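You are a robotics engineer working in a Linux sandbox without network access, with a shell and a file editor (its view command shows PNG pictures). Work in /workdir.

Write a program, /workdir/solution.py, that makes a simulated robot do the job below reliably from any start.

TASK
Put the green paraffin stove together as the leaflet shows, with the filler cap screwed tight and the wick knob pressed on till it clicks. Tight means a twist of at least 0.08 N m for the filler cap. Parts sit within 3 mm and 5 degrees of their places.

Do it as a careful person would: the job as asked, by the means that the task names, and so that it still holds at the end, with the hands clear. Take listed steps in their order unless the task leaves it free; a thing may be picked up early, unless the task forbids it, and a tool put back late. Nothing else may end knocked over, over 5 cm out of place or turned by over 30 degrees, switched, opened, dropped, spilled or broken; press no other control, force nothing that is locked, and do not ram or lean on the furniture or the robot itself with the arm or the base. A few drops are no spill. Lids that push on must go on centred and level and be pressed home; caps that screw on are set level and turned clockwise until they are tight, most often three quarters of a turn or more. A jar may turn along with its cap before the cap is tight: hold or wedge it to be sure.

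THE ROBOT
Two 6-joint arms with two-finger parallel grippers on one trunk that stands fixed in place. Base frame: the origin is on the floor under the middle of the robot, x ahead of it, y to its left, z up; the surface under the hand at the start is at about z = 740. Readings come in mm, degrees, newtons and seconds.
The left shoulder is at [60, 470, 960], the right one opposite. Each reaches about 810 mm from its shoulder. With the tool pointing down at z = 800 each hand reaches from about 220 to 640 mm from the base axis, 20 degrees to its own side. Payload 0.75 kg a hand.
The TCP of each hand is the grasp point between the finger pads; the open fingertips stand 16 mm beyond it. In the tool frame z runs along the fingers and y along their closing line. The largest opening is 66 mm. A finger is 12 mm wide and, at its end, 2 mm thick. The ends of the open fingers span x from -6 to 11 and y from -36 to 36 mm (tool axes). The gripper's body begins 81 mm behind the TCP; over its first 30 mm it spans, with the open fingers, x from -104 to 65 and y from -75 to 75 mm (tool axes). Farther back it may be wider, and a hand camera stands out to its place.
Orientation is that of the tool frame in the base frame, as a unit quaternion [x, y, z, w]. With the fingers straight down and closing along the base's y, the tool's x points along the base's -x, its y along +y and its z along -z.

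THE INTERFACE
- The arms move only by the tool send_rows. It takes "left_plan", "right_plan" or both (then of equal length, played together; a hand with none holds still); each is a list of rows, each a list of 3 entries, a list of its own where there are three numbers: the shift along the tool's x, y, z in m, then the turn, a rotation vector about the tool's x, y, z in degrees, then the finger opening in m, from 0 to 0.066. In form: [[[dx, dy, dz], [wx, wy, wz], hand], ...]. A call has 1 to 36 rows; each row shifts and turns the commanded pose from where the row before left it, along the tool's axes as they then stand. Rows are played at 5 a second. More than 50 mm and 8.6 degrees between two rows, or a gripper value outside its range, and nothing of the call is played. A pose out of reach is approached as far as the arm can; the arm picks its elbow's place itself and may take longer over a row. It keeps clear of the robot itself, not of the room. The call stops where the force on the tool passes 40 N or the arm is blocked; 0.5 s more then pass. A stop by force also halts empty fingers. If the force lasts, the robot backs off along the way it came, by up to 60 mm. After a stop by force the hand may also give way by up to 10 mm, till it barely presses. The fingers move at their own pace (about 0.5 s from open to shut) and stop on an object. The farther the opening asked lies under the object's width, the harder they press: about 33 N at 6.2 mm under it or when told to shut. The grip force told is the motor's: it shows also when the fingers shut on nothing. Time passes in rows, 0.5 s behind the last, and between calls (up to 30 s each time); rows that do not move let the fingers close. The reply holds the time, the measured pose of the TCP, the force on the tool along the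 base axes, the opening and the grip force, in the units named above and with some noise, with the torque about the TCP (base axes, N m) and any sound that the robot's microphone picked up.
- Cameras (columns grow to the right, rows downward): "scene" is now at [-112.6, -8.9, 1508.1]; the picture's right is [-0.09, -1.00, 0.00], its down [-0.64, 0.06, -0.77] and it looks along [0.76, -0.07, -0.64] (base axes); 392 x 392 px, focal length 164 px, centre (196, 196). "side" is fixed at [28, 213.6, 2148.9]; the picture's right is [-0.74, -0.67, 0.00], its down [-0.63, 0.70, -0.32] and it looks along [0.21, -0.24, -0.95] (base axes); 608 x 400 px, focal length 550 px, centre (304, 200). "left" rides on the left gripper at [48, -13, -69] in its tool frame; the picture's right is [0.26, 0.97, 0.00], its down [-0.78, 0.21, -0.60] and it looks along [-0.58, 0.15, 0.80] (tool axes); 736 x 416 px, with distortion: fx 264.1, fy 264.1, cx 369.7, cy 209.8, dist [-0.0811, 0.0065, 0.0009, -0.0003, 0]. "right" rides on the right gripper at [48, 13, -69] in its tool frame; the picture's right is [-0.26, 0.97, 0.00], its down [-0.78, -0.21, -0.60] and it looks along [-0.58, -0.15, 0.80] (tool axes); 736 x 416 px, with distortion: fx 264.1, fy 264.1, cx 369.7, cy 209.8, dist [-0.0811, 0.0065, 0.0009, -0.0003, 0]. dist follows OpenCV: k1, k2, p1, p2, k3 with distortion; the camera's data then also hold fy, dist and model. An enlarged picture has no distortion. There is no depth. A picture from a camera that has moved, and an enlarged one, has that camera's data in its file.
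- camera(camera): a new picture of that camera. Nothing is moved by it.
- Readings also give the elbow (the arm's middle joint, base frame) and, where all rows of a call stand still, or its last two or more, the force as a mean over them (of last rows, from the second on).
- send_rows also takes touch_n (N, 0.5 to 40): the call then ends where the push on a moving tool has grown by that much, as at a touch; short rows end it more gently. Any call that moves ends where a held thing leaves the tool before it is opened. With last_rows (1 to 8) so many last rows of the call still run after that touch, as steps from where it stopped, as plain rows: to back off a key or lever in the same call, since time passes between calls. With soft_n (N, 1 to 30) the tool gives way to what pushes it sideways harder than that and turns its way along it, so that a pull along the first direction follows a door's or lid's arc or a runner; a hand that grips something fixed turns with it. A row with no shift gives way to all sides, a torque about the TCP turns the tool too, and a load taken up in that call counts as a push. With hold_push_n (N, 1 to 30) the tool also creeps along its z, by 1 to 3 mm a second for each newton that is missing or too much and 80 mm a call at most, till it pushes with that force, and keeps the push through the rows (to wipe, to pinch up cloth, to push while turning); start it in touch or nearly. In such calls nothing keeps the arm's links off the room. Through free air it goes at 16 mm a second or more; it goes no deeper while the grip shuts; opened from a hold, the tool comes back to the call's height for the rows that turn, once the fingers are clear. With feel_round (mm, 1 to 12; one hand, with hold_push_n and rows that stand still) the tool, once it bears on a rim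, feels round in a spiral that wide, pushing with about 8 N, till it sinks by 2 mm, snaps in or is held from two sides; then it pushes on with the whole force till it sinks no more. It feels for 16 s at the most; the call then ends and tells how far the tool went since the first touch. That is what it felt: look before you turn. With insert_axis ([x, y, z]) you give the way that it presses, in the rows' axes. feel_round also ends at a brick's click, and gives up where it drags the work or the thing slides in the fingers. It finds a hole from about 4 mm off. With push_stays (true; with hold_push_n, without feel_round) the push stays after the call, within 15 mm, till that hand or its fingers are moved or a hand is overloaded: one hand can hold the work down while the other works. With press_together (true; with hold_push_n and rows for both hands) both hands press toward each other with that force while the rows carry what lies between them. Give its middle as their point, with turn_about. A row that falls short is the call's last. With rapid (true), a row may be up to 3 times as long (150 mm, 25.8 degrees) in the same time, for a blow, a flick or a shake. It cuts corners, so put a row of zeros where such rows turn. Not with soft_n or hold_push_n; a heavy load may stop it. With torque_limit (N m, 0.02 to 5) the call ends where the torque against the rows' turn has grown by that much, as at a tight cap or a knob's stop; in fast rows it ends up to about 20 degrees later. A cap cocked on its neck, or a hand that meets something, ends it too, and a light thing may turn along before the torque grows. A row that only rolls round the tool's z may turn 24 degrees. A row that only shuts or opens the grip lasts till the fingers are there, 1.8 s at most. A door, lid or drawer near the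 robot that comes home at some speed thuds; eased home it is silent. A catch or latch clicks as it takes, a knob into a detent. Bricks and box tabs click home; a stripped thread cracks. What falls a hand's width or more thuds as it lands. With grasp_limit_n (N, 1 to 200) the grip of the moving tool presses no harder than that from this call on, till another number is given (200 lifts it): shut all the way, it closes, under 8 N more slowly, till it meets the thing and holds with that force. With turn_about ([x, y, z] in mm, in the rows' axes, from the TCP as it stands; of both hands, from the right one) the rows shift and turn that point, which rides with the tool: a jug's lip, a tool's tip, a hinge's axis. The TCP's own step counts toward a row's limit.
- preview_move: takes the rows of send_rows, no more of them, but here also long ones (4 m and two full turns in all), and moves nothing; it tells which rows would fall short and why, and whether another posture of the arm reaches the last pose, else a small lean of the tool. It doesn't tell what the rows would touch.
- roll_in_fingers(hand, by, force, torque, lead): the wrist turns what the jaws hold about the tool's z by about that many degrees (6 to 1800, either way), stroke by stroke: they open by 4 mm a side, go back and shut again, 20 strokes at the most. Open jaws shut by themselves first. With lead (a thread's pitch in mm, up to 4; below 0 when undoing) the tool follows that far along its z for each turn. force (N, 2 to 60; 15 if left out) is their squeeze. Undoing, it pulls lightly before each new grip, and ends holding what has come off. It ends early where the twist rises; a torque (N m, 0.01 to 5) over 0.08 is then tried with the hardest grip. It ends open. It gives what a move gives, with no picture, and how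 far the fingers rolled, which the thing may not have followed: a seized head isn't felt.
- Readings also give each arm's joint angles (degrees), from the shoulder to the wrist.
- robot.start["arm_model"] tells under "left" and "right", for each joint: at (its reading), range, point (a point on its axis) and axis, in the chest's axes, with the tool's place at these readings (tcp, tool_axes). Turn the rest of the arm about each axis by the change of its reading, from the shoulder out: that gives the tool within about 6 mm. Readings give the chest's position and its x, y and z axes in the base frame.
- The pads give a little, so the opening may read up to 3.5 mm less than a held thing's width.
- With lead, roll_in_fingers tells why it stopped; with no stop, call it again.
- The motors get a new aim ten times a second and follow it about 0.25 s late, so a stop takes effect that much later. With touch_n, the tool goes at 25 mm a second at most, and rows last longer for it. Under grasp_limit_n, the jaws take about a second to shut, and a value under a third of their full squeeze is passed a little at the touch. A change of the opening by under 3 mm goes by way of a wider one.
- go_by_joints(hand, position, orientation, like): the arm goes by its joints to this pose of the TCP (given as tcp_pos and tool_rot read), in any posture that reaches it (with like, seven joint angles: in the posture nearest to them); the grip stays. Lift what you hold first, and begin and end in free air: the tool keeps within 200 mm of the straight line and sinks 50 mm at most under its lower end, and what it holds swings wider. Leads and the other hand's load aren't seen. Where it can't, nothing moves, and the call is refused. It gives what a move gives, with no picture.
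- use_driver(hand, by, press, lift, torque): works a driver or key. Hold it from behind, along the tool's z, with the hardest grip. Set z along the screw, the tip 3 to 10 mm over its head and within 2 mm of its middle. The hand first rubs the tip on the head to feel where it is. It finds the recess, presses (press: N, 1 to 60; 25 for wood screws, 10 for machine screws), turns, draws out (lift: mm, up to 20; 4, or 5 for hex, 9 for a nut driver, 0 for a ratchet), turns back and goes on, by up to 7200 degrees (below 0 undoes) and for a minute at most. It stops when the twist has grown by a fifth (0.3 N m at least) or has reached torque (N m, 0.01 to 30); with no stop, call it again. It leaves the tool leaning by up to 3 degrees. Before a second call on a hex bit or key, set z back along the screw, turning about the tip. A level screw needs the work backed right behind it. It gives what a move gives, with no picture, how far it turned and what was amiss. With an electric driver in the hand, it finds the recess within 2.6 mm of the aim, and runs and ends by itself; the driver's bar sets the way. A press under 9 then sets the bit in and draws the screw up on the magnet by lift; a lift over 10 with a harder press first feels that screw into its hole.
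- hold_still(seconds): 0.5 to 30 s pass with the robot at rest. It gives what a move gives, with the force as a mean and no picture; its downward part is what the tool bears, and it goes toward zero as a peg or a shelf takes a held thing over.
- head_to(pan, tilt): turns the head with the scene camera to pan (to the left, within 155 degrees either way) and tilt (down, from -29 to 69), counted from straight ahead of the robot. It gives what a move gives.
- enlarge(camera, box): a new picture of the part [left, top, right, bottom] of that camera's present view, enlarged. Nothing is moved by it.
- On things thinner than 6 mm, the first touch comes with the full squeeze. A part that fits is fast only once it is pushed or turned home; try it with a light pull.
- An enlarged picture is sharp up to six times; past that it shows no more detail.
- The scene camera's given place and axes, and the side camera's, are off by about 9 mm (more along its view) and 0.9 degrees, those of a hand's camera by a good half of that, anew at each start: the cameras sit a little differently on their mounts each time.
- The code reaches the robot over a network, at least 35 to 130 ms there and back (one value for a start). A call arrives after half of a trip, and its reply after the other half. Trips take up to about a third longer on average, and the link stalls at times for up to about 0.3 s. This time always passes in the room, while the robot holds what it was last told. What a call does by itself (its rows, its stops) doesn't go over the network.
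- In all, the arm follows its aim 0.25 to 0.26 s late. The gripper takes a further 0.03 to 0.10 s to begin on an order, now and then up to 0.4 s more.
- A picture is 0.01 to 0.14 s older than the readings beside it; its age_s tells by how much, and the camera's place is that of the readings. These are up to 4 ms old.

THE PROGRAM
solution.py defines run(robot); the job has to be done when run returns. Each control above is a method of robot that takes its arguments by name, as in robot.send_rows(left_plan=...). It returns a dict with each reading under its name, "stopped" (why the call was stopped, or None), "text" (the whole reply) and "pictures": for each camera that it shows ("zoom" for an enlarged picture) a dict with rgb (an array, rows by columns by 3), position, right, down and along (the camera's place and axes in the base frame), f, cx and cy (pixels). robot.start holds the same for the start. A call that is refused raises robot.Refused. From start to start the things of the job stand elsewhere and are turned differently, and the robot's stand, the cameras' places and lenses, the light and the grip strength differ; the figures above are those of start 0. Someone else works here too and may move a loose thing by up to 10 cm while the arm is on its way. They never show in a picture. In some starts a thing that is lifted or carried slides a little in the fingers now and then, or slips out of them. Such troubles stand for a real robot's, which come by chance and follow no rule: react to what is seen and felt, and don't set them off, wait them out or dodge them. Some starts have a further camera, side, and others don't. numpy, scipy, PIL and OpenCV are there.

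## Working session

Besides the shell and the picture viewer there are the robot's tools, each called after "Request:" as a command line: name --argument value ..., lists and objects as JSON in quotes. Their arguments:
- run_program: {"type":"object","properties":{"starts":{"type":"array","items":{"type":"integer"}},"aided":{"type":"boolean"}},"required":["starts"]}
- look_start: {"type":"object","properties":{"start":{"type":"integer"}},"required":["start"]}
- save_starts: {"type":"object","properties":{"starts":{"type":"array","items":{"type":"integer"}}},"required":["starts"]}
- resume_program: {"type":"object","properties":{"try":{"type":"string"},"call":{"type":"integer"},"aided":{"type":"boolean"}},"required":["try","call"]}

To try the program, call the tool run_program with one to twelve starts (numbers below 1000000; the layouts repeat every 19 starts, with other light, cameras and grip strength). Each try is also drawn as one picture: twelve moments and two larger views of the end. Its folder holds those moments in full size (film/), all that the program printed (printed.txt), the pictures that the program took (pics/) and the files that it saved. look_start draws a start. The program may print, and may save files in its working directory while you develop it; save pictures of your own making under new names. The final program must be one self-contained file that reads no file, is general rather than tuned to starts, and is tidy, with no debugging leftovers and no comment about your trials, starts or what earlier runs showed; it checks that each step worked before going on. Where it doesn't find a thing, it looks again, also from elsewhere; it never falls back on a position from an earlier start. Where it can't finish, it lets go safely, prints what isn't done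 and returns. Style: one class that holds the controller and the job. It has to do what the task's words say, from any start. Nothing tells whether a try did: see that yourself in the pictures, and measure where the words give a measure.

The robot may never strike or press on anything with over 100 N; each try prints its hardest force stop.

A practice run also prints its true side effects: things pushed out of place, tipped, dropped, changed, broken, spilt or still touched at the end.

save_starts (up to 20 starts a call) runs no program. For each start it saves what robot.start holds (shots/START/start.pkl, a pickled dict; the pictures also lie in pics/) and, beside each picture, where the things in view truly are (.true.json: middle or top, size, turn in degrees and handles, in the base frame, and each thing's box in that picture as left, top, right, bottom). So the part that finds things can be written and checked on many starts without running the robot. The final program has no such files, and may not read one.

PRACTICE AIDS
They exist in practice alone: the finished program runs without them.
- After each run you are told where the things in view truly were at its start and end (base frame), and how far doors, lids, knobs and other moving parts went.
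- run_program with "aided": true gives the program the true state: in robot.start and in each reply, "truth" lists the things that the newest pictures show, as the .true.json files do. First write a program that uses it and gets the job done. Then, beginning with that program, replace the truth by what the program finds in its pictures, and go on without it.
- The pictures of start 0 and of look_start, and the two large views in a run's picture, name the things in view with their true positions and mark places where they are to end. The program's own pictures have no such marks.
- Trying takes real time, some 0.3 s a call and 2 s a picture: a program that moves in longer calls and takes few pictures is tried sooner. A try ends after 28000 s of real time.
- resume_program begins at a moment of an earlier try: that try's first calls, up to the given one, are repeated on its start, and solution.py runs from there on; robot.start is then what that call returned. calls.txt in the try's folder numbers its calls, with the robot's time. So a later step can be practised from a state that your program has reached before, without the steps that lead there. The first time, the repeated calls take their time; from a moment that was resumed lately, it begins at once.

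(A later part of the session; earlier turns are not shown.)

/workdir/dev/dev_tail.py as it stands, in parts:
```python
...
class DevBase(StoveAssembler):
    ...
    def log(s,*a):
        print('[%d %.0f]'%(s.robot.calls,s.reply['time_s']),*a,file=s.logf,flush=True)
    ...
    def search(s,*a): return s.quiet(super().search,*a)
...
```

Request:
run_program --starts '[105,200,201,202,203,204,205,206,207,208,209,210]' --aided true

```text
start 105: the program ran to its end; ended at 956 s after 705 calls; force stops 0; side effects: none; picture: runs/026_start105/film.png
truly, at the start (base frame, mm): narrow burner sleeve middle [410.0, 200.0, 791.0], turned 145.0 degrees; wide burner sleeve middle [435.0, 324.0, 789.0], turned 170.0 degrees; flame spreader middle [445.0, -229.0, 764.0], turned -158.0 degrees; heat shield middle [658.0, -284.0, 791.0], turned -122.0 degrees; stove post middle [430.0, -295.0, 808.0], turned -90.0 degrees; stove post middle [485.0, -295.0, 808.0], turned -90.0 degrees; stove post middle [540.0, -295.0, 808.0], turned -90.0 degrees; pot support middle [594.0, 339.0, 763.0], turned -16.0 degrees; filler cap middle [634.0, -137.0, 759.0], turned 124.0 degrees; wick knob middle [379.0, 2.0, 761.0], turned -84.0 degrees; stove tank middle [525.0, 20.0, 796.0], turned -90.0 degrees; stove work board middle [545.0, 20.0, 756.0], turned -90.0 degrees
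truly, at the end (base frame, mm): narrow burner sleeve middle [525.0, 21.0, 865.0], turned 113.0 degrees; wide burner sleeve middle [525.0, 21.0, 863.0], turned -7.0 degrees; flame spreader middle [525.0, 21.0, 908.0], turned -4.0 degrees; heat shield middle [525.0, 20.0, 857.0], turned -103.0 degrees; stove post middle [487.0, -41.0, 868.0], turned -69.0 degrees; stove post middle [597.0, 18.0, 869.0], turned 47.0 degrees; stove post middle [491.0, 84.0, 868.0], turned -50.0 degrees; pot support middle [525.0, 20.0, 923.0], turned -92.0 degrees; filler cap middle [443.0, 23.0, 823.0], turned 159.0 degrees; wick knob middle [564.0, -53.0, 828.0], turned -68.0 degrees
The filler cap is tight at 0.18 N m.
The wick knob clicked home.

start 200: the program ran to its end; ended at 1073 s after 764 calls; force stops 0; side effects: none; picture: runs/026_start200/film.png
truly, at the start (base frame, mm): narrow burner sleeve middle [410.0, 200.0, 791.0], turned 145.0 degrees; wide burner sleeve middle [435.0, 324.0, 789.0], turned 170.0 degrees; flame spreader middle [445.0, -229.0, 764.0], turned -158.0 degrees; heat shield middle [658.0, -284.0, 791.0], turned -122.0 degrees; stove post middle [430.0, -295.0, 808.0], turned -90.0 degrees; stove post middle [485.0, -295.0, 808.0], turned -90.0 degrees; stove post middle [540.0, -295.0, 808.0], turned -90.0 degrees; pot support middle [594.0, 339.0, 763.0], turned -16.0 degrees; filler cap middle [634.0, -137.0, 759.0], turned 124.0 degrees; wick knob middle [379.0, 2.0, 761.0], turned -84.0 degrees; stove tank middle [525.0, 20.0, 796.0], turned -90.0 degrees; stove work board middle [545.0, 20.0, 756.0], turned -90.0 degrees
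truly, at the end (base frame, mm): narrow burner sleeve middle [524.0, 20.0, 865.0], turned 119.0 degrees; wide burner sleeve middle [524.0, 19.0, 863.0], turned 5.0 degrees; flame spreader middle [525.0, 20.0, 908.0], turned -3.0 degrees; heat shield middle [524.0, 20.0, 857.0], turned -86.0 degrees; stove post middle [596.0, 17.0, 868.0], turned 54.0 degrees; stove post middle [486.0, -41.0, 868.0], turned -68.0 degrees; stove post middle [491.0, 83.0, 869.0], turned -51.0 degrees; pot support middle [523.0, 20.0, 923.0], turned 28.0 degrees; filler cap middle [442.0, 23.0, 823.0], turned 158.0 degrees; wick knob middle [563.0, -54.0, 828.0], turned -68.0 degrees
The filler cap is tight at 0.15 N m.
The wick knob clicked home.
heat shield: the right arm was stopped: stopped in row 13 (right hand): the held thing left the tool; the commanded pose is now the measured one
pot support: the pot support is no longer where it was seen

start 201: the program ran to its end; ended at 955 s after 686 calls; force stops 0; side effects: none; picture: runs/026_start201/film.png
truly, at the start (base frame, mm): narrow burner sleeve middle [284.0, 130.0, 791.0], turned 26.0 degrees; wide burner sleeve middle [332.0, 262.0, 789.0], turned -13.0 degrees; flame spreader middle [377.0, -211.0, 764.0], turned -39.0 degrees; heat shield middle [571.0, -317.0, 791.0], turned -105.0 degrees; stove post middle [330.0, -345.0, 808.0], turned -90.0 degrees; stove post middle [385.0, -345.0, 808.0], turned -90.0 degrees; stove post middle [440.0, -345.0, 808.0], turned -90.0 degrees; pot support middle [503.0, 295.0, 763.0], turned 67.0 degrees; filler cap middle [303.0, -236.0, 759.0], turned -142.0 degrees; wick knob middle [478.0, -331.0, 761.0], turned -73.0 degrees; stove tank middle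 [425.0, -30.0, 796.0], turned -90.0 degrees; stove work board middle [445.0, -30.0, 756.0], turned -90.0 degrees; stove leaflet middle [766.0, -83.0, 873.0], turned -90.0 degrees
truly, at the end (base frame, mm): narrow burner sleeve middle [424.0, -29.0, 865.0], turned 8.0 degrees; wide burner sleeve middle [424.0, -29.0, 863.0], turned -176.0 degrees; flame spreader middle [424.0, -28.0, 908.0], turned -23.0 degrees; heat shield middle [425.0, -29.0, 857.0], turned -75.0 degrees; stove post middle [388.0, -91.0, 868.0], turned -64.0 degrees; stove post middle [389.0, 34.0, 868.0], turned -56.0 degrees; stove post middle [496.0, -30.0, 869.0], turned -70.0 degrees; pot support middle [425.0, -30.0, 923.0], turned 149.0 degrees; filler cap middle [342.0, -28.0, 823.0], turned 26.0 degrees; wick knob middle [465.0, -101.0, 828.0], turned 149.0 degrees
The filler cap is tight at 0.09 N m.
The wick knob is down but gave no click.
narrow sleeve: the narrow sleeve is no longer where it was seen

start 202: the program ran to its end; ended at 875 s after 660 calls; force stops 0; side effects: none; picture: runs/026_start202/film.png
truly, at the start (base frame, mm): narrow burner sleeve middle [380.0, 190.0, 791.0], turned 83.0 degrees; wide burner sleeve middle [517.0, 179.0, 789.0], turned -97.0 degrees; flame spreader middle [326.0, 55.0, 764.0], turned 91.0 degrees; heat shield middle [547.0, -159.0, 791.0], turned -172.0 degrees; stove post middle [380.0, -295.0, 808.0], turned -90.0 degrees; stove post middle [435.0, -295.0, 808.0], turned -90.0 degrees; stove post middle [490.0, -295.0, 808.0], turned -90.0 degrees; pot support middle [589.0, 328.0, 763.0], turned 91.0 degrees; filler cap middle [448.0, -154.0, 759.0], turned 106.0 degrees; wick knob middle [435.0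, -258.0, 761.0], turned -79.0 degrees; stove tank middle [475.0, 20.0, 796.0], turned -90.0 degrees; stove work board middle [495.0, 20.0, 756.0], turned -90.0 degrees
truly, at the end (base frame, mm): narrow burner sleeve middle [474.0, 20.0, 865.0], turned 82.0 degrees; wide burner sleeve middle [474.0, 21.0, 863.0], turned -110.0 degrees; flame spreader middle [475.0, 20.0, 908.0], turned 89.0 degrees; heat shield middle [475.0, 22.0, 857.0], turned -161.0 degrees; stove post middle [546.0, 19.0, 868.0], turned 65.0 degrees; stove post middle [440.0, 84.0, 868.0], turned 71.0 degrees; stove post middle [437.0, -40.0, 869.0], turned -63.0 degrees; pot support middle [474.0, 20.0, 924.0], turned 148.0 degrees; filler cap middle [393.0, 23.0, 823.0], turned -111.0 degrees; wick knob middle [514.0, -52.0, 828.0], turned 59.0 degrees
truly, parts that move: yellow box inner wall turns from 90 (shut) to 0 (open) degrees: 0 at the start, 0 to 0 on the way, 0 at the end
The filler cap is tight at 0.18 N m.
The wick knob clicked home.

start 203: the program ran to its end; ended at 1085 s after 788 calls; force stops 0; side effects: none; picture: runs/026_start203/film.png
truly, at the start (base frame, mm): narrow burner sleeve middle [643.0, 220.0, 791.0], turned 52.0 degrees; wide burner sleeve middle [350.0, 337.0, 789.0], turned 69.0 degrees; flame spreader middle [621.0, -143.0, 764.0], turned 176.0 degrees; heat shield middle [557.0, -31.0, 791.0], turned -11.0 degrees; stove post middle [380.0, -145.0, 808.0], turned -90.0 degrees; stove post middle [435.0, -145.0, 808.0], turned -90.0 degrees; stove post middle [490.0, -145.0, 808.0], turned -90.0 degrees; pot support middle [540.0, 518.0, 763.0], turned 147.0 degrees; filler cap middle [371.0, -184.0, 759.0],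 turned -31.0 degrees; wick knob middle [570.0, -186.0, 761.0], turned 1.0 degrees; stove tank middle [475.0, 170.0, 796.0], turned -90.0 degrees; stove work board middle [495.0, 170.0, 756.0], turned -90.0 degrees
truly, at the end (base frame, mm): narrow burner sleeve middle [474.0, 170.0, 865.0], turned 39.0 degrees; wide burner sleeve middle [474.0, 170.0, 863.0], turned 62.0 degrees; flame spreader middle [473.0, 170.0, 908.0], turned -107.0 degrees; heat shield middle [473.0, 171.0, 857.0], turned 20.0 degrees; stove post middle [545.0, 169.0, 868.0], turned -60.0 degrees; stove post middle [439.0, 233.0, 868.0], turned -62.0 degrees; stove post middle [436.0, 109.0, 868.0], turned 30.0 degrees; pot support middle [473.0, 171.0, 923.0], turned 149.0 degrees; filler cap middle [391.0, 172.0, 823.0], turned -129.0 degrees; wick knob middle [513.0, 98.0, 828.0], turned 53.0 degrees
The filler cap is tight at 0.16 N m.
The wick knob clicked home.

start 204: the program ran to its end; ended at 1127 s after 805 calls; force stops 0; side effects: none; picture: runs/026_start204/film.png
truly, at the start (base frame, mm): narrow burner sleeve middle [572.0, 66.0, 791.0], turned 67.0 degrees; wide burner sleeve middle [355.0, 418.0, 789.0], turned 35.0 degrees; flame spreader middle [531.0, -91.0, 764.0], turned 157.0 degrees; heat shield middle [551.0, -195.0, 791.0], turned 103.0 degrees; stove post middle [330.0, -195.0, 808.0], turned -90.0 degrees; stove post middle [385.0, -195.0, 808.0], turned -90.0 degrees; stove post middle [440.0, -195.0, 808.0], turned -90.0 degrees; pot support middle [510.0, 347.0, 763.0], turned 2.0 degrees; filler cap middle [306.0, -89.0, 759.0], turned -80.0 degrees; wick knob middle [595.0, -48.0, 761.0], turned 51.0 degrees; stove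 tank middle [425.0, 120.0, 796.0], turned -90.0 degrees; stove work board middle [445.0, 120.0, 756.0], turned -90.0 degrees
truly, at the end (base frame, mm): narrow burner sleeve middle [424.0, 120.0, 865.0], turned 59.0 degrees; wide burner sleeve middle [424.0, 119.0, 863.0], turned 2.0 degrees; flame spreader middle [425.0, 120.0, 908.0], turned -150.0 degrees; heat shield middle [424.0, 119.0, 857.0], turned 97.0 degrees; stove post middle [386.0, 59.0, 868.0], turned -80.0 degrees; stove post middle [390.0, 183.0, 868.0], turned -56.0 degrees; stove post middle [496.0, 117.0, 868.0], turned -38.0 degrees; pot support middle [425.0, 119.0, 923.0], turned 28.0 degrees; filler cap middle [342.0, 123.0, 823.0], turned -116.0 degrees; wick knob middle [463.0, 46.0, 828.0], turned 64.0 degrees
The filler cap is tight at 0.12 N m.
The wick knob clicked home.

start 205: the program ran to its end; ended at 1097 s after 804 calls; force stops 0; side effects: none; picture: runs/026_start205/film.png
truly, at the start (base frame, mm): narrow burner sleeve middle [424.0, -56.0, 791.0], turned 167.0 degrees; wide burner sleeve middle [362.0, 353.0, 789.0], turned 140.0 degrees; flame spreader middle [345.0, -57.0, 764.0], turned -5.0 degrees; heat shield middle [631.0, -96.0, 791.0], turned 169.0 degrees; stove post middle [380.0, -195.0, 808.0], turned -90.0 degrees; stove post middle [435.0, -195.0, 808.0], turned -90.0 degrees; stove post middle [490.0, -195.0, 808.0], turned -90.0 degrees; pot support middle [538.0, 433.0, 763.0], turned -2.0 degrees; filler cap middle [585.0, -225.0, 759.0], turned -141.0 degrees; wick knob middle [520.0, -239.0, 761.0], turned -38.0 degrees; stove tank middle [475.0, 120.0, 796.0], turned -90.0 degrees; stove work board middle [495.0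, 120.0, 756.0], turned -90.0 degrees
truly, at the end (base frame, mm): narrow burner sleeve middle [475.0, 121.0, 865.0], turned -176.0 degrees; wide burner sleeve middle [475.0, 120.0, 863.0], turned 124.0 degrees; flame spreader middle [475.0, 121.0, 908.0], turned 13.0 degrees; heat shield middle [475.0, 120.0, 857.0], turned -153.0 degrees; stove post middle [547.0, 120.0, 868.0], turned -54.0 degrees; stove post middle [439.0, 59.0, 869.0], turned -72.0 degrees; stove post middle [440.0, 183.0, 868.0], turned -55.0 degrees; pot support middle [476.0, 120.0, 924.0], turned 29.0 degrees; filler cap middle [393.0, 121.0, 823.0], turned 128.0 degrees; wick knob middle [516.0, 48.0, 828.0], turned -123.0 degrees
The filler cap is tight at 0.18 N m.
The wick knob clicked home.
pot support: the left arm was stopped: stopped in row 18 (left hand): the held thing left the tool; the commanded pose is now the measured one

start 206: the program ran to its end; ended at 1234 s after 874 calls; force stops 0; side effects: none; picture: runs/026_start206/film.png
truly, at the start (base frame, mm): narrow burner sleeve middle [328.0, 205.0, 791.0], turned -179.0 degrees; wide burner sleeve middle [353.0, 433.0, 789.0], turned -114.0 degrees; flame spreader middle [642.0, -158.0, 764.0], turned 76.0 degrees; heat shield middle [625.0, -51.0, 791.0], turned -92.0 degrees; stove post middle [380.0, -195.0, 808.0], turned -90.0 degrees; stove post middle [435.0, -195.0, 808.0], turned -90.0 degrees; stove post middle [490.0, -195.0, 808.0], turned -90.0 degrees; pot support middle [527.0, 418.0, 763.0], turned -119.0 degrees; filler cap middle [345.0, -121.0, 759.0], turned -42.0 degrees; wick knob middle [543.0, -29.0, 761.0], turned 61.0 degrees; stove tank middle [475.0, 120.0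, 796.0], turned -90.0 degrees; stove work board middle [495.0, 120.0, 756.0], turned -90.0 degrees
truly, at the end (base frame, mm): narrow burner sleeve middle [475.0, 119.0, 865.0], turned -157.0 degrees; wide burner sleeve middle [475.0, 119.0, 863.0], turned -151.0 degrees; flame spreader middle [474.0, 120.0, 908.0], turned 118.0 degrees; heat shield middle [476.0, 118.0, 857.0], turned -142.0 degrees; stove post middle [547.0, 118.0, 868.0], turned -39.0 degrees; stove post middle [439.0, 57.0, 868.0], turned -46.0 degrees; stove post middle [440.0, 181.0, 868.0], turned -55.0 degrees; pot support middle [475.0, 118.0, 923.0], turned -91.0 degrees; filler cap middle [393.0, 119.0, 823.0], turned -82.0 degrees; wick knob middle [516.0, 46.0, 828.0], turned 73.0 degrees
The filler cap is tight at 0.11 N m.
The wick knob clicked home.
narrow sleeve: the left arm was stopped: stopped in row 10 (left hand): the held thing left the tool; the commanded pose is now the measured one
heat shield: the left arm was stopped: stopped in row 11 (left hand): the held thing left the tool; the commanded pose is now the measured one

start 207: the program ran to its end; ended at 1049 s after 762 calls; force stops 0; side effects: none; picture: runs/026_start207/film.png
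truly, at the start (base frame, mm): narrow burner sleeve middle [283.0, 228.0, 791.0], turned -93.0 degrees; wide burner sleeve middle [288.0, 358.0, 789.0], turned -113.0 degrees; flame spreader middle [603.0, 138.0, 764.0], turned -25.0 degrees; heat shield middle [552.0, -131.0, 791.0], turned -60.0 degrees; stove post middle [330.0, -195.0, 808.0], turned -90.0 degrees; stove post middle [385.0, -195.0, 808.0], turned -90.0 degrees; stove post middle [440.0, -195.0, 808.0], turned -90.0 degrees; pot support middle [507.0, 406.0, 763.0], turned 22.0 degrees; filler cap middle [293.0, -128.0, 759.0], turned 109.0 degrees; wick knob middle [429.0, -91.0, 761.0], turned 156.0 degrees; stove tank middle [425.0, 120.0, 796.0], turned -90.0 degrees; stove work board middle [445.0, 120.0, 756.0], turned -90.0 degrees
truly, at the end (base frame, mm): narrow burner sleeve middle [424.0, 120.0, 865.0], turned -89.0 degrees; wide burner sleeve middle [424.0, 120.0, 863.0], turned -131.0 degrees; flame spreader middle [424.0, 119.0, 908.0], turned -34.0 degrees; heat shield middle [424.0, 121.0, 857.0], turned 61.0 degrees; stove post middle [386.0, 59.0, 868.0], turned -78.0 degrees; stove post middle [389.0, 183.0, 868.0], turned -62.0 degrees; stove post middle [496.0, 118.0, 868.0], turned -16.0 degrees; pot support middle [423.0, 119.0, 923.0], turned 29.0 degrees; filler cap middle [342.0, 122.0, 823.0], turned 66.0 degrees; wick knob middle [463.0, 47.0, 828.0], turned 165.0 degrees
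The filler cap is tight at 0.12 N m.
The wick knob clicked home.

start 208: the program ran to its end; ended at 1045 s after 537 calls; force stops 0; side effects: none; picture: runs/026_start208/film.png
truly, at the start (base frame, mm): narrow burner sleeve middle [326.0, -16.0, 791.0], turned -10.0 degrees; wide burner sleeve middle [343.0, 237.0, 789.0], turned 110.0 degrees; flame spreader middle [356.0, -214.0, 764.0], turned -35.0 degrees; heat shield middle [570.0, -206.0, 791.0], turned 81.0 degrees; stove post middle [380.0, -345.0, 808.0], turned -90.0 degrees; stove post middle [435.0, -345.0, 808.0], turned -90.0 degrees; stove post middle [490.0, -345.0, 808.0], turned -90.0 degrees; pot support middle [552.0, 272.0, 763.0], turned 139.0 degrees; filler cap middle [314.0, -83.0, 754.0], turned 152.0 degrees; wick knob middle [485.0, -189.0, 761.0], turned -116.0 degrees; stove tank middle [475.0, -30.0, 796.0], turned -90.0 degrees; stove work board middle [495.0, -30.0, 756.0], turned -90.0 degrees
truly, at the end (base frame, mm): narrow burner sleeve middle [475.0, -28.0, 865.0], turned -22.0 degrees; wide burner sleeve middle [475.0, -29.0, 863.0], turned -42.0 degrees; flame spreader middle [475.0, -28.0, 908.0], turned -47.0 degrees; heat shield middle [474.0, -35.0, 861.0], turned 102.0 degrees; stove post middle [380.0, -345.0, 808.0], turned -90.0 degrees; stove post middle [435.0, -345.0, 808.0], turned -90.0 degrees; stove post middle [490.0, -345.0, 808.0], turned -90.0 degrees; pot support middle [552.0, 272.0, 763.0], turned 139.0 degrees; filler cap middle [393.0, -29.0, 823.0], turned 8.0 degrees; wick knob middle [517.0, -100.0, 828.0], turned -89.0 degrees
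The filler cap is tight at 0.23 N m.
The wick knob clicked home.
heat shield: the heat shield isn't to be seen in the fingers
backing off: the right arm was stopped: stopped in row 3 (right hand): the held thing left the tool; the commanded pose is now the measured one
The heat shield isn't to be found.
FAILED 5

start 209: the program ran to its end; ended at 857 s after 655 calls; force stops 0; side effects: none; picture: runs/026_start209/film.png
truly, at the start (base frame, mm): narrow burner sleeve middle [353.0, 226.0, 791.0], turned -135.0 degrees; wide burner sleeve middle [344.0, 310.0, 789.0], turned -172.0 degrees; flame spreader middle [573.0, -147.0, 764.0], turned -104.0 degrees; heat shield middle [557.0, -292.0, 791.0], turned 112.0 degrees; stove post middle [330.0, -345.0, 808.0], turned -90.0 degrees; stove post middle [385.0, -345.0, 808.0], turned -90.0 degrees; stove post middle [440.0, -345.0, 808.0], turned -90.0 degrees; pot support middle [527.0, 206.0, 763.0], turned 7.0 degrees; filler cap middle [282.0, -330.0, 759.0], turned -73.0 degrees; wick knob middle [392.0, -376.0, 761.0], turned 85.0 degrees; stove tank middle [425.0, -30.0, 796.0], turned -90.0 degrees; stove work board middle [445.0, -30.0, 756.0], turned -90.0 degrees
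truly, at the end (base frame, mm): narrow burner sleeve middle [425.0, -28.0, 865.0], turned -131.0 degrees; wide burner sleeve middle [425.0, -28.0, 863.0], turned -47.0 degrees; flame spreader middle [426.0, -28.0, 908.0], turned -94.0 degrees; heat shield middle [425.0, -28.0, 857.0], turned 131.0 degrees; stove post middle [388.0, -90.0, 868.0], turned -63.0 degrees; stove post middle [390.0, 35.0, 868.0], turned -58.0 degrees; stove post middle [497.0, -30.0, 868.0], turned -69.0 degrees; pot support middle [424.0, -29.0, 923.0], turned 28.0 degrees; filler cap middle [343.0, -27.0, 823.0], turned -176.0 degrees; wick knob middle [465.0, -101.0, 828.0], turned 42.0 degrees
The filler cap is tight at 0.18 N m.
The wick knob clicked home.

start 210: the program ran to its end; ended at 899 s after 665 calls; force stops 0; side effects: none; picture: runs/026_start210/film.png
truly, at the start (base frame, mm): narrow burner sleeve middle [358.0, 168.0, 791.0], turned 59.0 degrees; wide burner sleeve middle [302.0, 309.0, 789.0], turned 42.0 degrees; flame spreader middle [525.0, -327.0, 764.0], turned -117.0 degrees; heat shield middle [492.0, -168.0, 791.0], turned 115.0 degrees; stove post middle [330.0, -295.0, 808.0], turned -90.0 degrees; stove post middle [385.0, -295.0, 808.0], turned -90.0 degrees; stove post middle [440.0, -295.0, 808.0], turned -90.0 degrees; pot support middle [506.0, 348.0, 763.0], turned 126.0 degrees; filler cap middle [378.0, -235.0, 759.0], turned 103.0 degrees; wick knob middle [314.0, -222.0, 761.0], turned -113.0 degrees; stove tank middle [425.0, 20.0, 796.0], turned -90.0 degrees; stove work board middle [445.0, 20.0, 756.0], turned -90.0 degrees
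truly, at the end (base frame, mm): narrow burner sleeve middle [424.0, 19.0, 865.0], turned 50.0 degrees; wide burner sleeve middle [424.0, 18.0, 863.0], turned 16.0 degrees; flame spreader middle [425.0, 19.0, 908.0], turned -77.0 degrees; heat shield middle [424.0, 18.0, 857.0], turned 140.0 degrees; stove post middle [388.0, -43.0, 868.0], turned -68.0 degrees; stove post middle [390.0, 82.0, 868.0], turned 88.0 degrees; stove post middle [497.0, 17.0, 868.0], turned 149.0 degrees; pot support middle [425.0, 18.0, 923.0], turned 148.0 degrees; filler cap middle [343.0, 20.0, 823.0], turned 44.0 degrees; wick knob middle [465.0, -54.0, 828.0], turned -125.0 degrees
The filler cap is tight at 0.17 N m.
The wick knob clicked home.
```

```bash
cd /workdir; awk '/MARK part0/,/MARK part2/' runs/026_start201/log.txt | grep -v "step miss\|LOCATE" | tail -75 | cut -c1-200
```

```text
[113 239]   roll 56 q6 -48.3 Mz 0.05 w 29.0 z 66.3
[114 242]   roll 56 q6 8.0 Mz 0.06 w 29.0 z 65.9
[115 244]   roll 56 q6 63.9 Mz 0.02 w 29.0 z 65.3
[116 246]   roll 56 q6 120.1 Mz -0.04 w 29.0 z 64.8
[117 247]   roll 45 q6 164.8 Mz 0.03 w 29.0 z 64.7
[117 247] STROKE False None
[120 253]   roll -330 q6 -164.6 Mz 0.01 w 42.9 z 65.0
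[121 253] fit CAP pic 121 sup 0.69/72 d [-1.2 -0.1  2.3  0.   0.1 -0. ] tilt 0.1
[123 256]   bear 3 foot [-82.75   1.08  67.01] F [3.6, 3.5, 9.4]
[124 258]   roll 56 q6 -109.5 Mz -0.01 w 29.0 z 66.0
[125 260]   roll 56 q6 -53.6 Mz 0.04 w 29.0 z 65.6
[126 262]   roll 56 q6 2.5 Mz 0.06 w 29.0 z 65.4
[127 264]   roll 56 q6 58.5 Mz 0.07 w 29.0 z 64.9
[128 266]   roll 56 q6 114.3 Mz 0.03 w 29.0 z 64.7
[129 268]   roll 51 q6 165.2 Mz 0.03 w 29.0 z 64.4
[129 268] STROKE False None
[132 274]   roll -330 q6 -164.6 Mz 0.01 w 43.1 z 63.5
[133 274] fit CAP pic 133 sup 0.71/72 d [-1.3 -0.4  1.3  0.  -0.  -0. ] tilt 0.0
[139 280]   bear 3 foot [-82.56   1.49  66.43] F [-7.5, -12.5, 4.3]
[140 282]   roll 56 q6 -109.6 Mz 0.11 w 29.0 z 65.9
[141 283]   roll 1 q6 -108.5 Mz 0.09 w 29.0 z 65.9
[142 284]   roll 1 q6 -107.5 Mz 0.07 w 29.0 z 65.9
[143 285]   roll 1 q6 -106.4 Mz 0.02 w 29.0 z 65.2
[144 286]   roll 1 q6 -105.5 Mz 0.06 w 29.0 z 65.2
[145 287]   roll 1 q6 -104.3 Mz 0.05 w 29.0 z 65.1
[146 289]   roll 56 q6 -48.2 Mz 0.04 w 29.0 z 64.6
[147 292]   roll 56 q6 7.8 Mz 0.03 w 29.0 z 64.0
[148 294]   roll 56 q6 63.4 Mz 0.05 w 29.0 z 63.7
[149 296]   roll 56 q6 119.6 Mz -0.03 w 29.0 z 63.5
[150 297]   roll 45 q6 164.9 Mz 0.01 w 29.0 z 63.2
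[150 297] STROKE False None
[153 303]   roll -330 q6 -164.6 Mz 0.03 w 43.1 z 63.5
[154 303] fit CAP pic 154 sup 0.64/72 d [-1.4 -1.   0.6  0.   0.   0. ] tilt 0.0
[157 307]   bear 3 foot [-83.12  -0.24  63.6 ] F [-6.4, -12.1, 5.8]
[158 309]   roll 56 q6 -109.5 Mz 0.05 w 29.0 z 63.4
[159] SAID send_rows ['stopped in row 7 (right hand): the torque grew by the amount asked; the commanded pose is now the measured one']
[161 313]   roll 1 q6 -64.5 Mz 0.22 w 29.3 z 62.3
[162 314]   roll 1 q6 -63.3 Mz 0.15 w 29.3 z 62.4
[163 315]   roll 1 q6 -62.0 Mz 0.14 w 29.3 z 62.4
[164 316]   roll 1 q6 -60.8 Mz 0.04 w 29.0 z 62.5
[165 317]   roll 1 q6 -59.6 Mz 0.07 w 29.0 z 62.5
[166] SAID send_rows ['stopped in row 3 (right hand): the torque grew by the amount asked; the commanded pose is now the measured one']
[168 320]   roll 1 q6 -53.5 Mz 0.18 w 27.5 z 62.4
[169 321]   roll 1 q6 -52.4 Mz 0.18 w 27.5 z 62.4
[170 322]   roll 1 q6 -51.3 Mz 0.11 w 27.3 z 62.3
[171 323]   roll 1 q6 -49.9 Mz 0.13 w 27.1 z 62.4
[172 324]   roll 1 q6 -49.2 Mz 0.12 w 26.8 z 62.3
[172 324] STROKE True 0.09000000000000001
[173 324] held CAP pic 173 sup 0.75/57 d [-1.2  0.2 -0.4  0.1  0.1  0. ] tilt 0.2
[180 332] MOUNTED 0 True
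[180 332] MARK part1 real 611
[180 332] PICK wick knob right [ 0.  0. 10.] 5 180.0 at [ 477.7  -328.32  752.05] tilt 0 cost 23
[182 338] fit KNOB pic 182 sup 0.47/71 d [ 0.1 -0.2  0.4 -0.   0.  -0. ] tilt 0.0
[189 348] fit KNOB pic 189 sup 0.56/72 d [-0.2 -0.2 -0.3  0.1  0.   0. ] tilt 0.1
[194 352] held KNOB pic 194 sup 0.52/61 d [ 0.3 -0.3  0.1  0.1  0.3 -0. ] tilt 0.7
[194 352] picked width 22.7 32.9 grip [ 4.32  0.27 24.79]
[194 352] MARK held1 real 641
[197 365] held KNOB pic 197 sup 0.54/60 d [ 0.1 -0.   0.1 -0.2 -0.2 -0. ] tilt 0.2
[198 365] fit TANK pic 198 sup 0.78/267 d [-0.8  0.7  0.  -0.   0.  -0.5] tilt 0.0
[212 378] ENTER True [-0.63  0.09 10.79] tilt 0.2
[215 381] SINK from [-0.63  0.09 10.79] to [-0.2   0.14  1.28] F [0.3, 2.1, 9.0]
[216 381] held KNOB pic 216 sup 0.56/62 d [ 0.1 -0.   0.1  0.2 -0.1  0. ] tilt 0.2
[217 382]   bear 3.5 foot [ 40.28 -71.66  67.37] F [-9.1, -8.9, 6.3]
[218 382] held KNOB pic 218 sup 0.53/59 d [-0.  -0.   0.  -0.   0.2  0. ] tilt 0.2
[219 385]   bear 3.5 foot [ 40.37 -71.69  67.3 ] F [1.1, 2.9, 14.1]
[220 385] held KNOB pic 220 sup 0.55/61 d [-0.   0.   0.   0.   0.1 -0. ] tilt 0.2
[221 387]   bear 3.5 foot [ 40.38 -71.72  67.32] F [-0.2, 0.5, 13.6]
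[222 387] held KNOB pic 222 sup 0.53/59 d [-0.   0.   0.   0.1 -0.  -0. ] tilt 0.3
[223 389]   bear 3.5 foot [ 40.32 -71.83  67.33] F [11.1, 10.9, 20.5]
[224 389] held KNOB pic 224 sup 0.54/59 d [-0.1  0.   0.  -0.   0.  -0. ] tilt 0.3
[225 392]   bear 3.5 foot [ 40.28 -71.91  67.24] F [10.5, 10.8, 22.5]
[226 392] held KNOB pic 226 sup 0.53/60 d [-0.1  0.   0.1 -0.1  0.1  0. ] tilt 0.4
[226 392] HOME True clicked False [-0.77 -0.3   0.89]
[233 401] MOUNTED 1 True
[233 401] MARK part2 real 752
```

```bash
cd /workdir && awk '/MARK part5/,0' runs/026_start208/log.txt | cut -c1-200; ls runs/026_start208/*SHIELD*
```

```text
[409 626] MARK part5 real 1139
[409 626] PICK heat shield right [  0.  -47.2  69. ] 25 24.0 at [ 572.85 -206.54  752.6 ] tilt 0 cost 6
[411 631] fit SHIELD pic 411 sup 0.80/107 d [-0.3 -0.6  0.2  0.1 -0.  -0. ] tilt 0.0
[413 633]   step miss [-0.55  0.69  1.52] lag [-0.29  0.03  0.2   0.3   0.24 -0.47]
[414 634]   step miss [-3.05 -1.24 -2.59] lag [-0.31 -0.05  1.08  0.35  0.39 -0.54]
[415 635]   step miss [ 0.31 -0.27 -0.56] lag [-0.27  0.01  1.14  0.03  0.25 -0.26]
[416 636]   step miss [2.28 1.1  3.02] lag [-0.29 -0.06  0.43  0.21  0.14 -0.36]
[417 638]   step miss [-0.07  0.14 -0.06] lag [-0.27 -0.08  0.47  0.2   0.02 -0.32]
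[418 638] fit SHIELD pic 418 sup 0.63/123 d [ 0.   0.1 -0.2  0.  -0.1  0. ] tilt 0.1
[419 639]   step miss [0.15 0.4  0.35] lag [-0.22 -0.1   0.43  0.14  0.01 -0.13]
[421 641]   step miss [-3.68 -1.54 -5.99] lag [-0.19  2.67  0.41 -0.07  0.37  0.33]
[422 642]   step miss [-1.87 -0.48 -1.59] lag [-0.21  2.58  1.23  0.14  0.23 -0.25]
[423 642] held SHIELD pic 423 sup 0.72/112 d [-1.9 -1.8 -1.4 -0.8 -1.2 -0. ] tilt 1.5
[423 642] picked width 2.3 32.9 grip [34.98 44.91 78.25]
[423 642] MARK held5 real 1164
[425 650] held SHIELD pic 425 sup 0.71/108 d [ 1.8  0.3 -7.9 -1.5 -2.4 -0. ] tilt 2.9
[426 650] fit TANK pic 426 sup 0.96/27 d [ 0.1  0.1  0.   0.  -0.  -0. ] tilt 0.0
[427 654]   step miss [0.55 0.44 1.36] lag [-0.04  2.67  0.29 -0.26  0.36  0.26]
[428 655]   step miss [ 0.34 -0.41 -1.42] lag [-0.01  2.9   0.14 -0.04  0.41 -0.25]
[429 656]   step miss [ 0.52 -0.67 -0.36] lag [-0.28  2.74  0.52 -0.03  0.11 -0.22]
[430 657]   step miss [-0.19  0.62  4.56] lag [-0.01  2.58 -0.04 -0.17  0.65  0.02]
[431 658]   step miss [ 0.02  0.46 -0.49] lag [ 0.12  0.2   0.15 -0.36  0.38  0.34]
[432 660]   step miss [-0.98 -0.92 -1.18] lag [ 0.24  0.14  0.36 -0.63  0.4   0.22]
[433 660]   step miss [0.34 0.56 0.36] lag [ 0.2   0.19  0.25 -0.5   0.38  0.24]
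[434 662]   step miss [ 0.22 -0.12  1.17] lag [ 0.22  0.18  0.04 -0.67  0.68  0.79]
[435 662] held SHIELD pic 435 sup 0.18/106 d [-0.4  0.4  0.2  1.2 -0.5  0. ] tilt 1.3
[435 662] TROUBLE the heat shield isn't to be seen in the fingers
[437 665]   step miss [-0.14 -0.46 -3.72] lag [ 0.05  3.12  0.88 -0.22 -0.02  0.09]
[438 666]   step miss [-0.22 -0.08 -1.42] lag [ 0.01  3.38  0.61 -0.15  0.32  0.2 ]
[439] SAID send_rows ['stopped in row 3 (right hand): the held thing left the tool; the commanded pose is now the measured one']
[440 668] TROUBLE in back_off the right arm was stopped: stopped in row 3 (right hand): the held thing left the tool; the commanded pose is now the measured one
[443 672]   step miss [-1.03 -0.97 -2.33] lag [ 0.04  3.04  0.54 -0.03  0.2   0.01]
[444 673]   step miss [-0.12  0.2   0.52] lag [ 0.07  3.07  0.77 -0.03 -0.05  0.05]
[445 674]   step miss [-0.35  0.18  0.43] lag [ 0.14  2.98  0.87 -0.05 -0.11  0.08]
[446 675]   step miss [0.13 0.17 0.93] lag [ 0.15  3.03  0.6  -0.01  0.09  0.06]
[447 676]   step miss [-0.5  -0.46 -0.77] lag [ 0.16  2.92  0.92 -0.04 -0.02 -0.36]
[452 684] LOCATE heat shield True 2 None 
[471 740] LOCATE heat shield False 9 None 
[471 740] LOCATE heat shield True 9 [ 284.79 -301.15  788.14] [-0. -1.  0.] 
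[476 783] LOCATE heat shield True 2 None 
[497 855] LOCATE heat shield False 18 None 
[497 855] LOCATE heat shield True 18 None 
[517 936] LOCATE heat shield False 27 None 
[517 936] LOCATE heat shield True 27 None 
[536 1010] LOCATE heat shield False 36 None 
[536 1010] LOCATE heat shield True 36 None 
[536 1010] MOUNTED 5 False
runs/026_start208/o0411_SHIELD.jpg
runs/026_start208/o0418_SHIELD.jpg
runs/026_start208/o0423_SHIELD.jpg
runs/026_start208/o0425_SHIELD.jpg
runs/026_start208/o0435_SHIELD.jpg
```

```bash
cd /workdir && cat dev/mont.py; python3 dev/mont.py 2 0.85 runs/026_start208/o0423_SHIELD.jpg runs/026_start208/o0425_SHIELD.jpg runs/026_start208/o0426_TANK.jpg runs/026_start208/o0435_SHIELD.jpg; ls runs/026_start208/pics | tail -100 | grep png | tr '\n' ' '
```

```text
import sys,glob
from PIL import Image, ImageDraw
def mont(fs,cols,out='tmp/a.png',scale=1.0,label=True):
    ims=[Image.open(f).convert('RGB') if isinstance(f,str) else Image.fromarray(f) for f in fs]
    ims=[i.resize((int(i.width*scale),int(i.height*scale)),Image.LANCZOS) for i in ims]
    w=max(i.width for i in ims);h=max(i.height for i in ims)
    W=Image.new('RGB',(w*cols,h*((len(ims)+cols-1)//cols)))
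    for k,i in enumerate(ims):
        if label and isinstance(fs[k],str): ImageDraw.Draw(i).text((2,2),fs[k].split('/')[-1],fill=(255,255,0))
        W.paste(i,((k%cols)*w,(k//cols)*h))
    W.save(out)
if __name__=='__main__':
    mont(sys.argv[3:],int(sys.argv[1]),scale=float(sys.argv[2]))
427_zoom.png 441_zoom.png 449_zoom.png 450_zoom.png 452_zoom.png 460_zoom.png 465_zoom.png 467_zoom.png 468_zoom.png 477_zoom.png 493_zoom.png 495_zoom.png 497_zoom.png 500_zoom.png 502_zoom.png 504_zoom.png 506_zoom.png 508_zoom.png 511_zoom.png 513_zoom.png 515_zoom.png 519_zoom.png 521_zoom.png 523_zoom.png 525_zoom.png 527_zoom.png 530_zoom.png 532_zoom.png 535_zoom.png 538_zoom.png 540_zoom.png 543_zoom.png 546_zoom.png 548_zoom.png 550_zoom.png 552_zoom.png 554_zoom.png 556_zoom.png 559_zoom.png 562_zoom.png 564_zoom.png 567_zoom.png 569_zoom.png 571_zoom.png 573_zoom.png 575_zoom.png 577_zoom.png 579_zoom.png 582_zoom.png 584_zoom.png 
```

View /workdir/tmp/a.png

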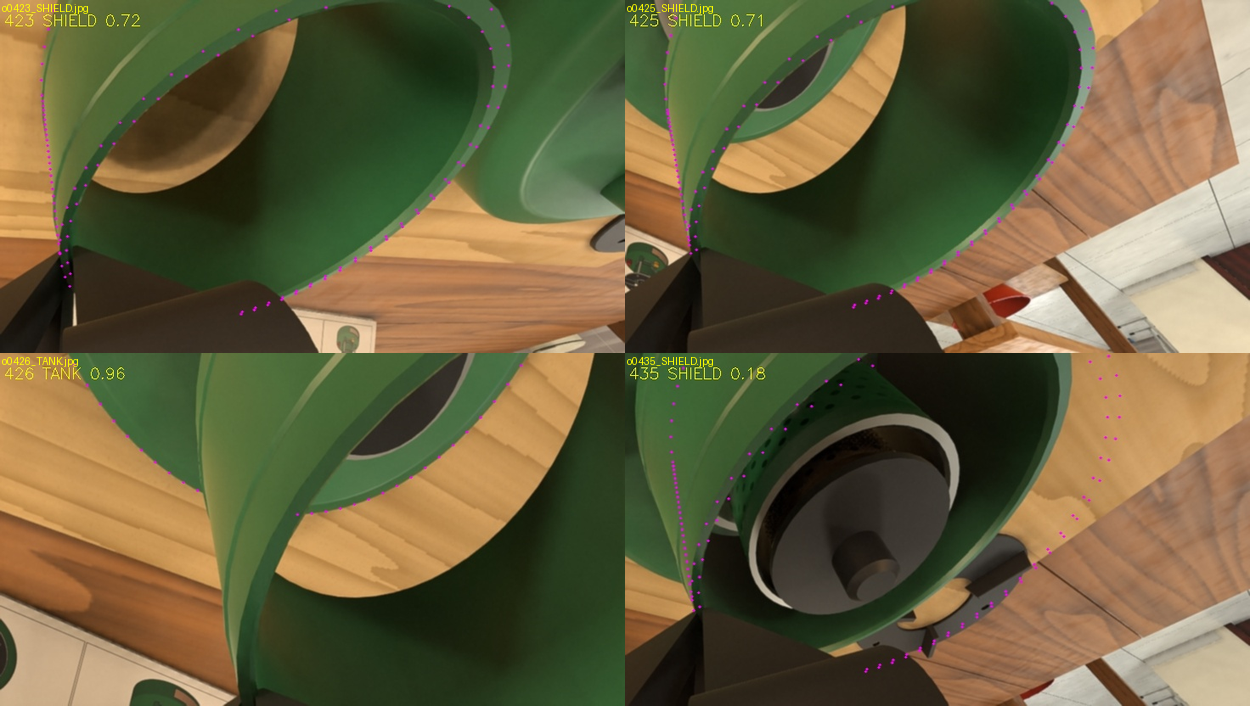

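```bash
cd /workdir && for r in runs/022_* runs/023_* runs/026_*; do echo -n "${r#runs/} "; awk '/MARK part1/,/MARK part2/' $r/log.txt | grep -E "SINK|bear|snap|HOME|PICK" | sed -E 's/^\[[0-9 ]*\] *//; s/PICK wick knob (left|right) \[[^]]*\] ([-0-9]+) .*/\1 lean\2;/; s/SINK from .* to \[ *[-0-9.]+ +[-0-9.]+ +([-0-9.]+) *\] F \[.*, ([-0-9.]+)\]/S \1(\2)/; s/bear 3.5 foot \[ *[-0-9.]+ +[-0-9.]+ +([-0-9.]+) *\] F \[.*, ([-0-9.]+)\]/b \1(\2)/; s/SAID.*snap.*/SNAP/; s/HOME (True|False) clicked (True|False) \[ *[-0-9.]+ +[-0-9.]+ +([-0-9.]+) *\]/H \3/' | tr '\n' ' '; echo; done
```

```text
022_start42 right lean25; S 11.47(9.3) b 72.06(5.6) SNAP b 66.41(4.0) H 0.18 
022_start43 left lean5; S 9.32(2.0) b 73.22(4.0) b 72.61(4.6) b 70.7(4.1) b 68.14(6.3) H 2.21 
022_start44 right lean40; S 0.69(4.4) SNAP b 66.15(11.8) H -0.25 
022_start45 right lean30; S 0.33(6.1) left lean20; S 1.59(8.0) SNAP b 67.13(4.1) H 0.91 
022_start48 right lean25; S 12.07(4.5) b 70.84(1.1) b 68.96(3.5) b 67.45(6.3) SNAP b 66.7(6.7) H 0.7 
022_start51 right lean5; S 0.96(8.8) left lean10; left lean10; SNAP S 0.47(10.5) H 0.47 
022_start52 right lean30; S 8.01(2.7) b 71.25(3.2) b 68.61(4.8) b 67.44(6.2) SNAP b 66.4(11.6) H -0.04 
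022_start56 right lean10; S 4.74(5.9) b 67.74(4.1) SNAP b 66.73(4.7) H 0.61 
023_start20 right lean10; S 3.43(5.5) SNAP b 66.28(5.1) H 0.33 
023_start22 right lean15; S 3.19(7.2) SNAP b 65.59(12.7) H -0.62 
023_start27 left lean10; left lean10; S 2.21(7.3) SNAP b 67.67(4.4) H 1.21 
023_start30 right lean5; S 2.11(7.2) SNAP b 67.32(7.3) H 1.08 
023_start34 right lean35; S 0.28(5.3) SNAP b 65.47(4.7) H -0.63 
023_start36 left lean30; SNAP S 0.06(12.0) H 0.06 
023_start61 right lean25; S 0.84(4.7) SNAP b 66.11(8.7) H -0.13 
023_start62 left lean5; S 11.43(7.7) b 69.11(0.3) SNAP b 66.6(6.9) H 0.7 
026_start105 right lean25; SNAP S 0.2(13.8) H 0.2 
026_start200 right lean25; S 5.75(4.2) b 67.94(2.7) SNAP b 66.75(6.0) H 0.7 
026_start201 right lean5; S 1.28(9.0) b 67.37(6.3) b 67.3(14.1) b 67.32(13.6) b 67.33(20.5) b 67.24(22.5) H 0.89 
026_start202 right lean20; S 1.15(6.4) SNAP b 66.85(7.0) H 0.7 
026_start203 right lean5; S 0.88(5.4) left lean10; S 8.28(2.1) b 71.29(4.6) b 70.18(3.1) b 68.72(3.8) SNAP b 67.28(6.7) H 0.89 
026_start204 right lean30; S 1.35(4.9) SNAP b 66.52(5.2) H 0.07 
026_start205 right lean35; S 0.92(3.7) SNAP b 66.42(6.7) H 0.01 
026_start206 right lean35; SNAP S 0.27(8.3) H 0.27 
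026_start207 left lean30; SNAP S 0.35(9.0) H 0.35 
026_start208 right lean10; S 1.79(7.9) SNAP b 66.7(9.4) H 0.58 
026_start209 right lean15; SNAP S 0.64(9.5) H 0.64 
026_start210 right lean10; S 8.71(4.0) b 71.13(0.8) b 68.19(5.2) SNAP b 66.99(4.9) H 0.92 
```

```bash
cd /workdir && python3 - <<'E'
import re,glob
import numpy as np
for f in sorted(glob.glob('runs/02[1-6]_*/log.txt')):
    for l in open(f):
        m=re.search(r'held (\w+) pic (\d+) sup ([\d.]+)/(\d+) d \[([^]]*)\]',l)
        if m:
            d=np.array(m[5].split(),float)
            if np.abs(d[:3]).max()>3 or np.abs(d[3:5]).max()>3.5: print(f[5:-8],m[1],m[2],m[3],d)
E
```

```text
021_start12 POST 183 0.97 [ 0.3 -0.1  0.   0.2 -4.1 -0. ]
021_start12 POST 187 0.96 [ 2.9 -0.   5.3  0.7 -2.7  0. ]
022_start42 POST 749 0.95 [-3.2 -2.2 -3.8 -2.2  1.4  0.1]
022_start45 SHIELD 476 0.84 [-3.7 -3.3  0.3  0.4 -1.1  0. ]
022_start51 CAP 97 0.81 [-0.1 -0.1 -4.  -0.7  0.6 -0. ]
022_start51 POST 572 0.70 [ 1.7 -2.3 -4.9  1.6  0.4  0. ]
022_start51 POST 574 0.82 [ 0.4 -0.7 -5.7 -1.7 -1.1 -0. ]
022_start52 POST 584 0.90 [-0.3  0.6 -4.   0.1 -0.4  0. ]
022_start56 CAP 182 0.81 [-2.  -3.6 -0.3  0.1  0.5  0. ]
023_start20 KNOB 237 0.58 [-0.2 -0.1 -1.3 -5.5  2.2  0.1]
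023_start20 WIDE 297 0.90 [  0.1  -0.  -10.2  -0.6   0.3   0. ]
023_start22 KNOB 298 0.62 [-0.5  0.8 -0.7 -5.  -2.7 -0. ]
023_start22 SHIELD 524 0.36 [-1.9  1.  -3.2  4.4 -4.9  0. ]
023_start22 SHIELD 545 0.74 [ 1.6 -0.9 -4.8 -0.7  0.1  0. ]
023_start27 SHIELD 445 0.76 [ 0.1  0.3 -4.3  0.9  0.2  0. ]
023_start34 CAP 92 0.68 [ 0.2  0.  -6.8  0.   0.5 -0. ]
023_start36 POST 696 0.81 [ -0.    0.6 -12.9  -0.5  -0.3   0. ]
023_start36 POST 721 0.90 [ 0.2 -0.9  3.4  1.8  0.6 -0. ]
023_start61 NARROW 297 0.93 [-0.4  0.4  0.7  3.3  4.1  0. ]
023_start62 SHIELD 474 0.63 [ 0.8  3.3  1.1 -1.5  0.8 -0. ]
026_start200 SHIELD 454 0.75 [-5.7 -1.7 -0.8  1.1 -0.1  0. ]
026_start206 SHIELD 539 0.78 [-1.4  3.5 -1.1 -0.6  0.8 -0. ]
026_start207 SPREADER 359 0.85 [-0.1  0.1 -4.2  0.4  0.3 -0. ]
026_start207 SHIELD 445 0.68 [-0.7  0.1 -3.2  0.3 -1.  -0. ]
026_start208 SHIELD 425 0.71 [ 1.8  0.3 -7.9 -1.5 -2.4 -0. ]
```

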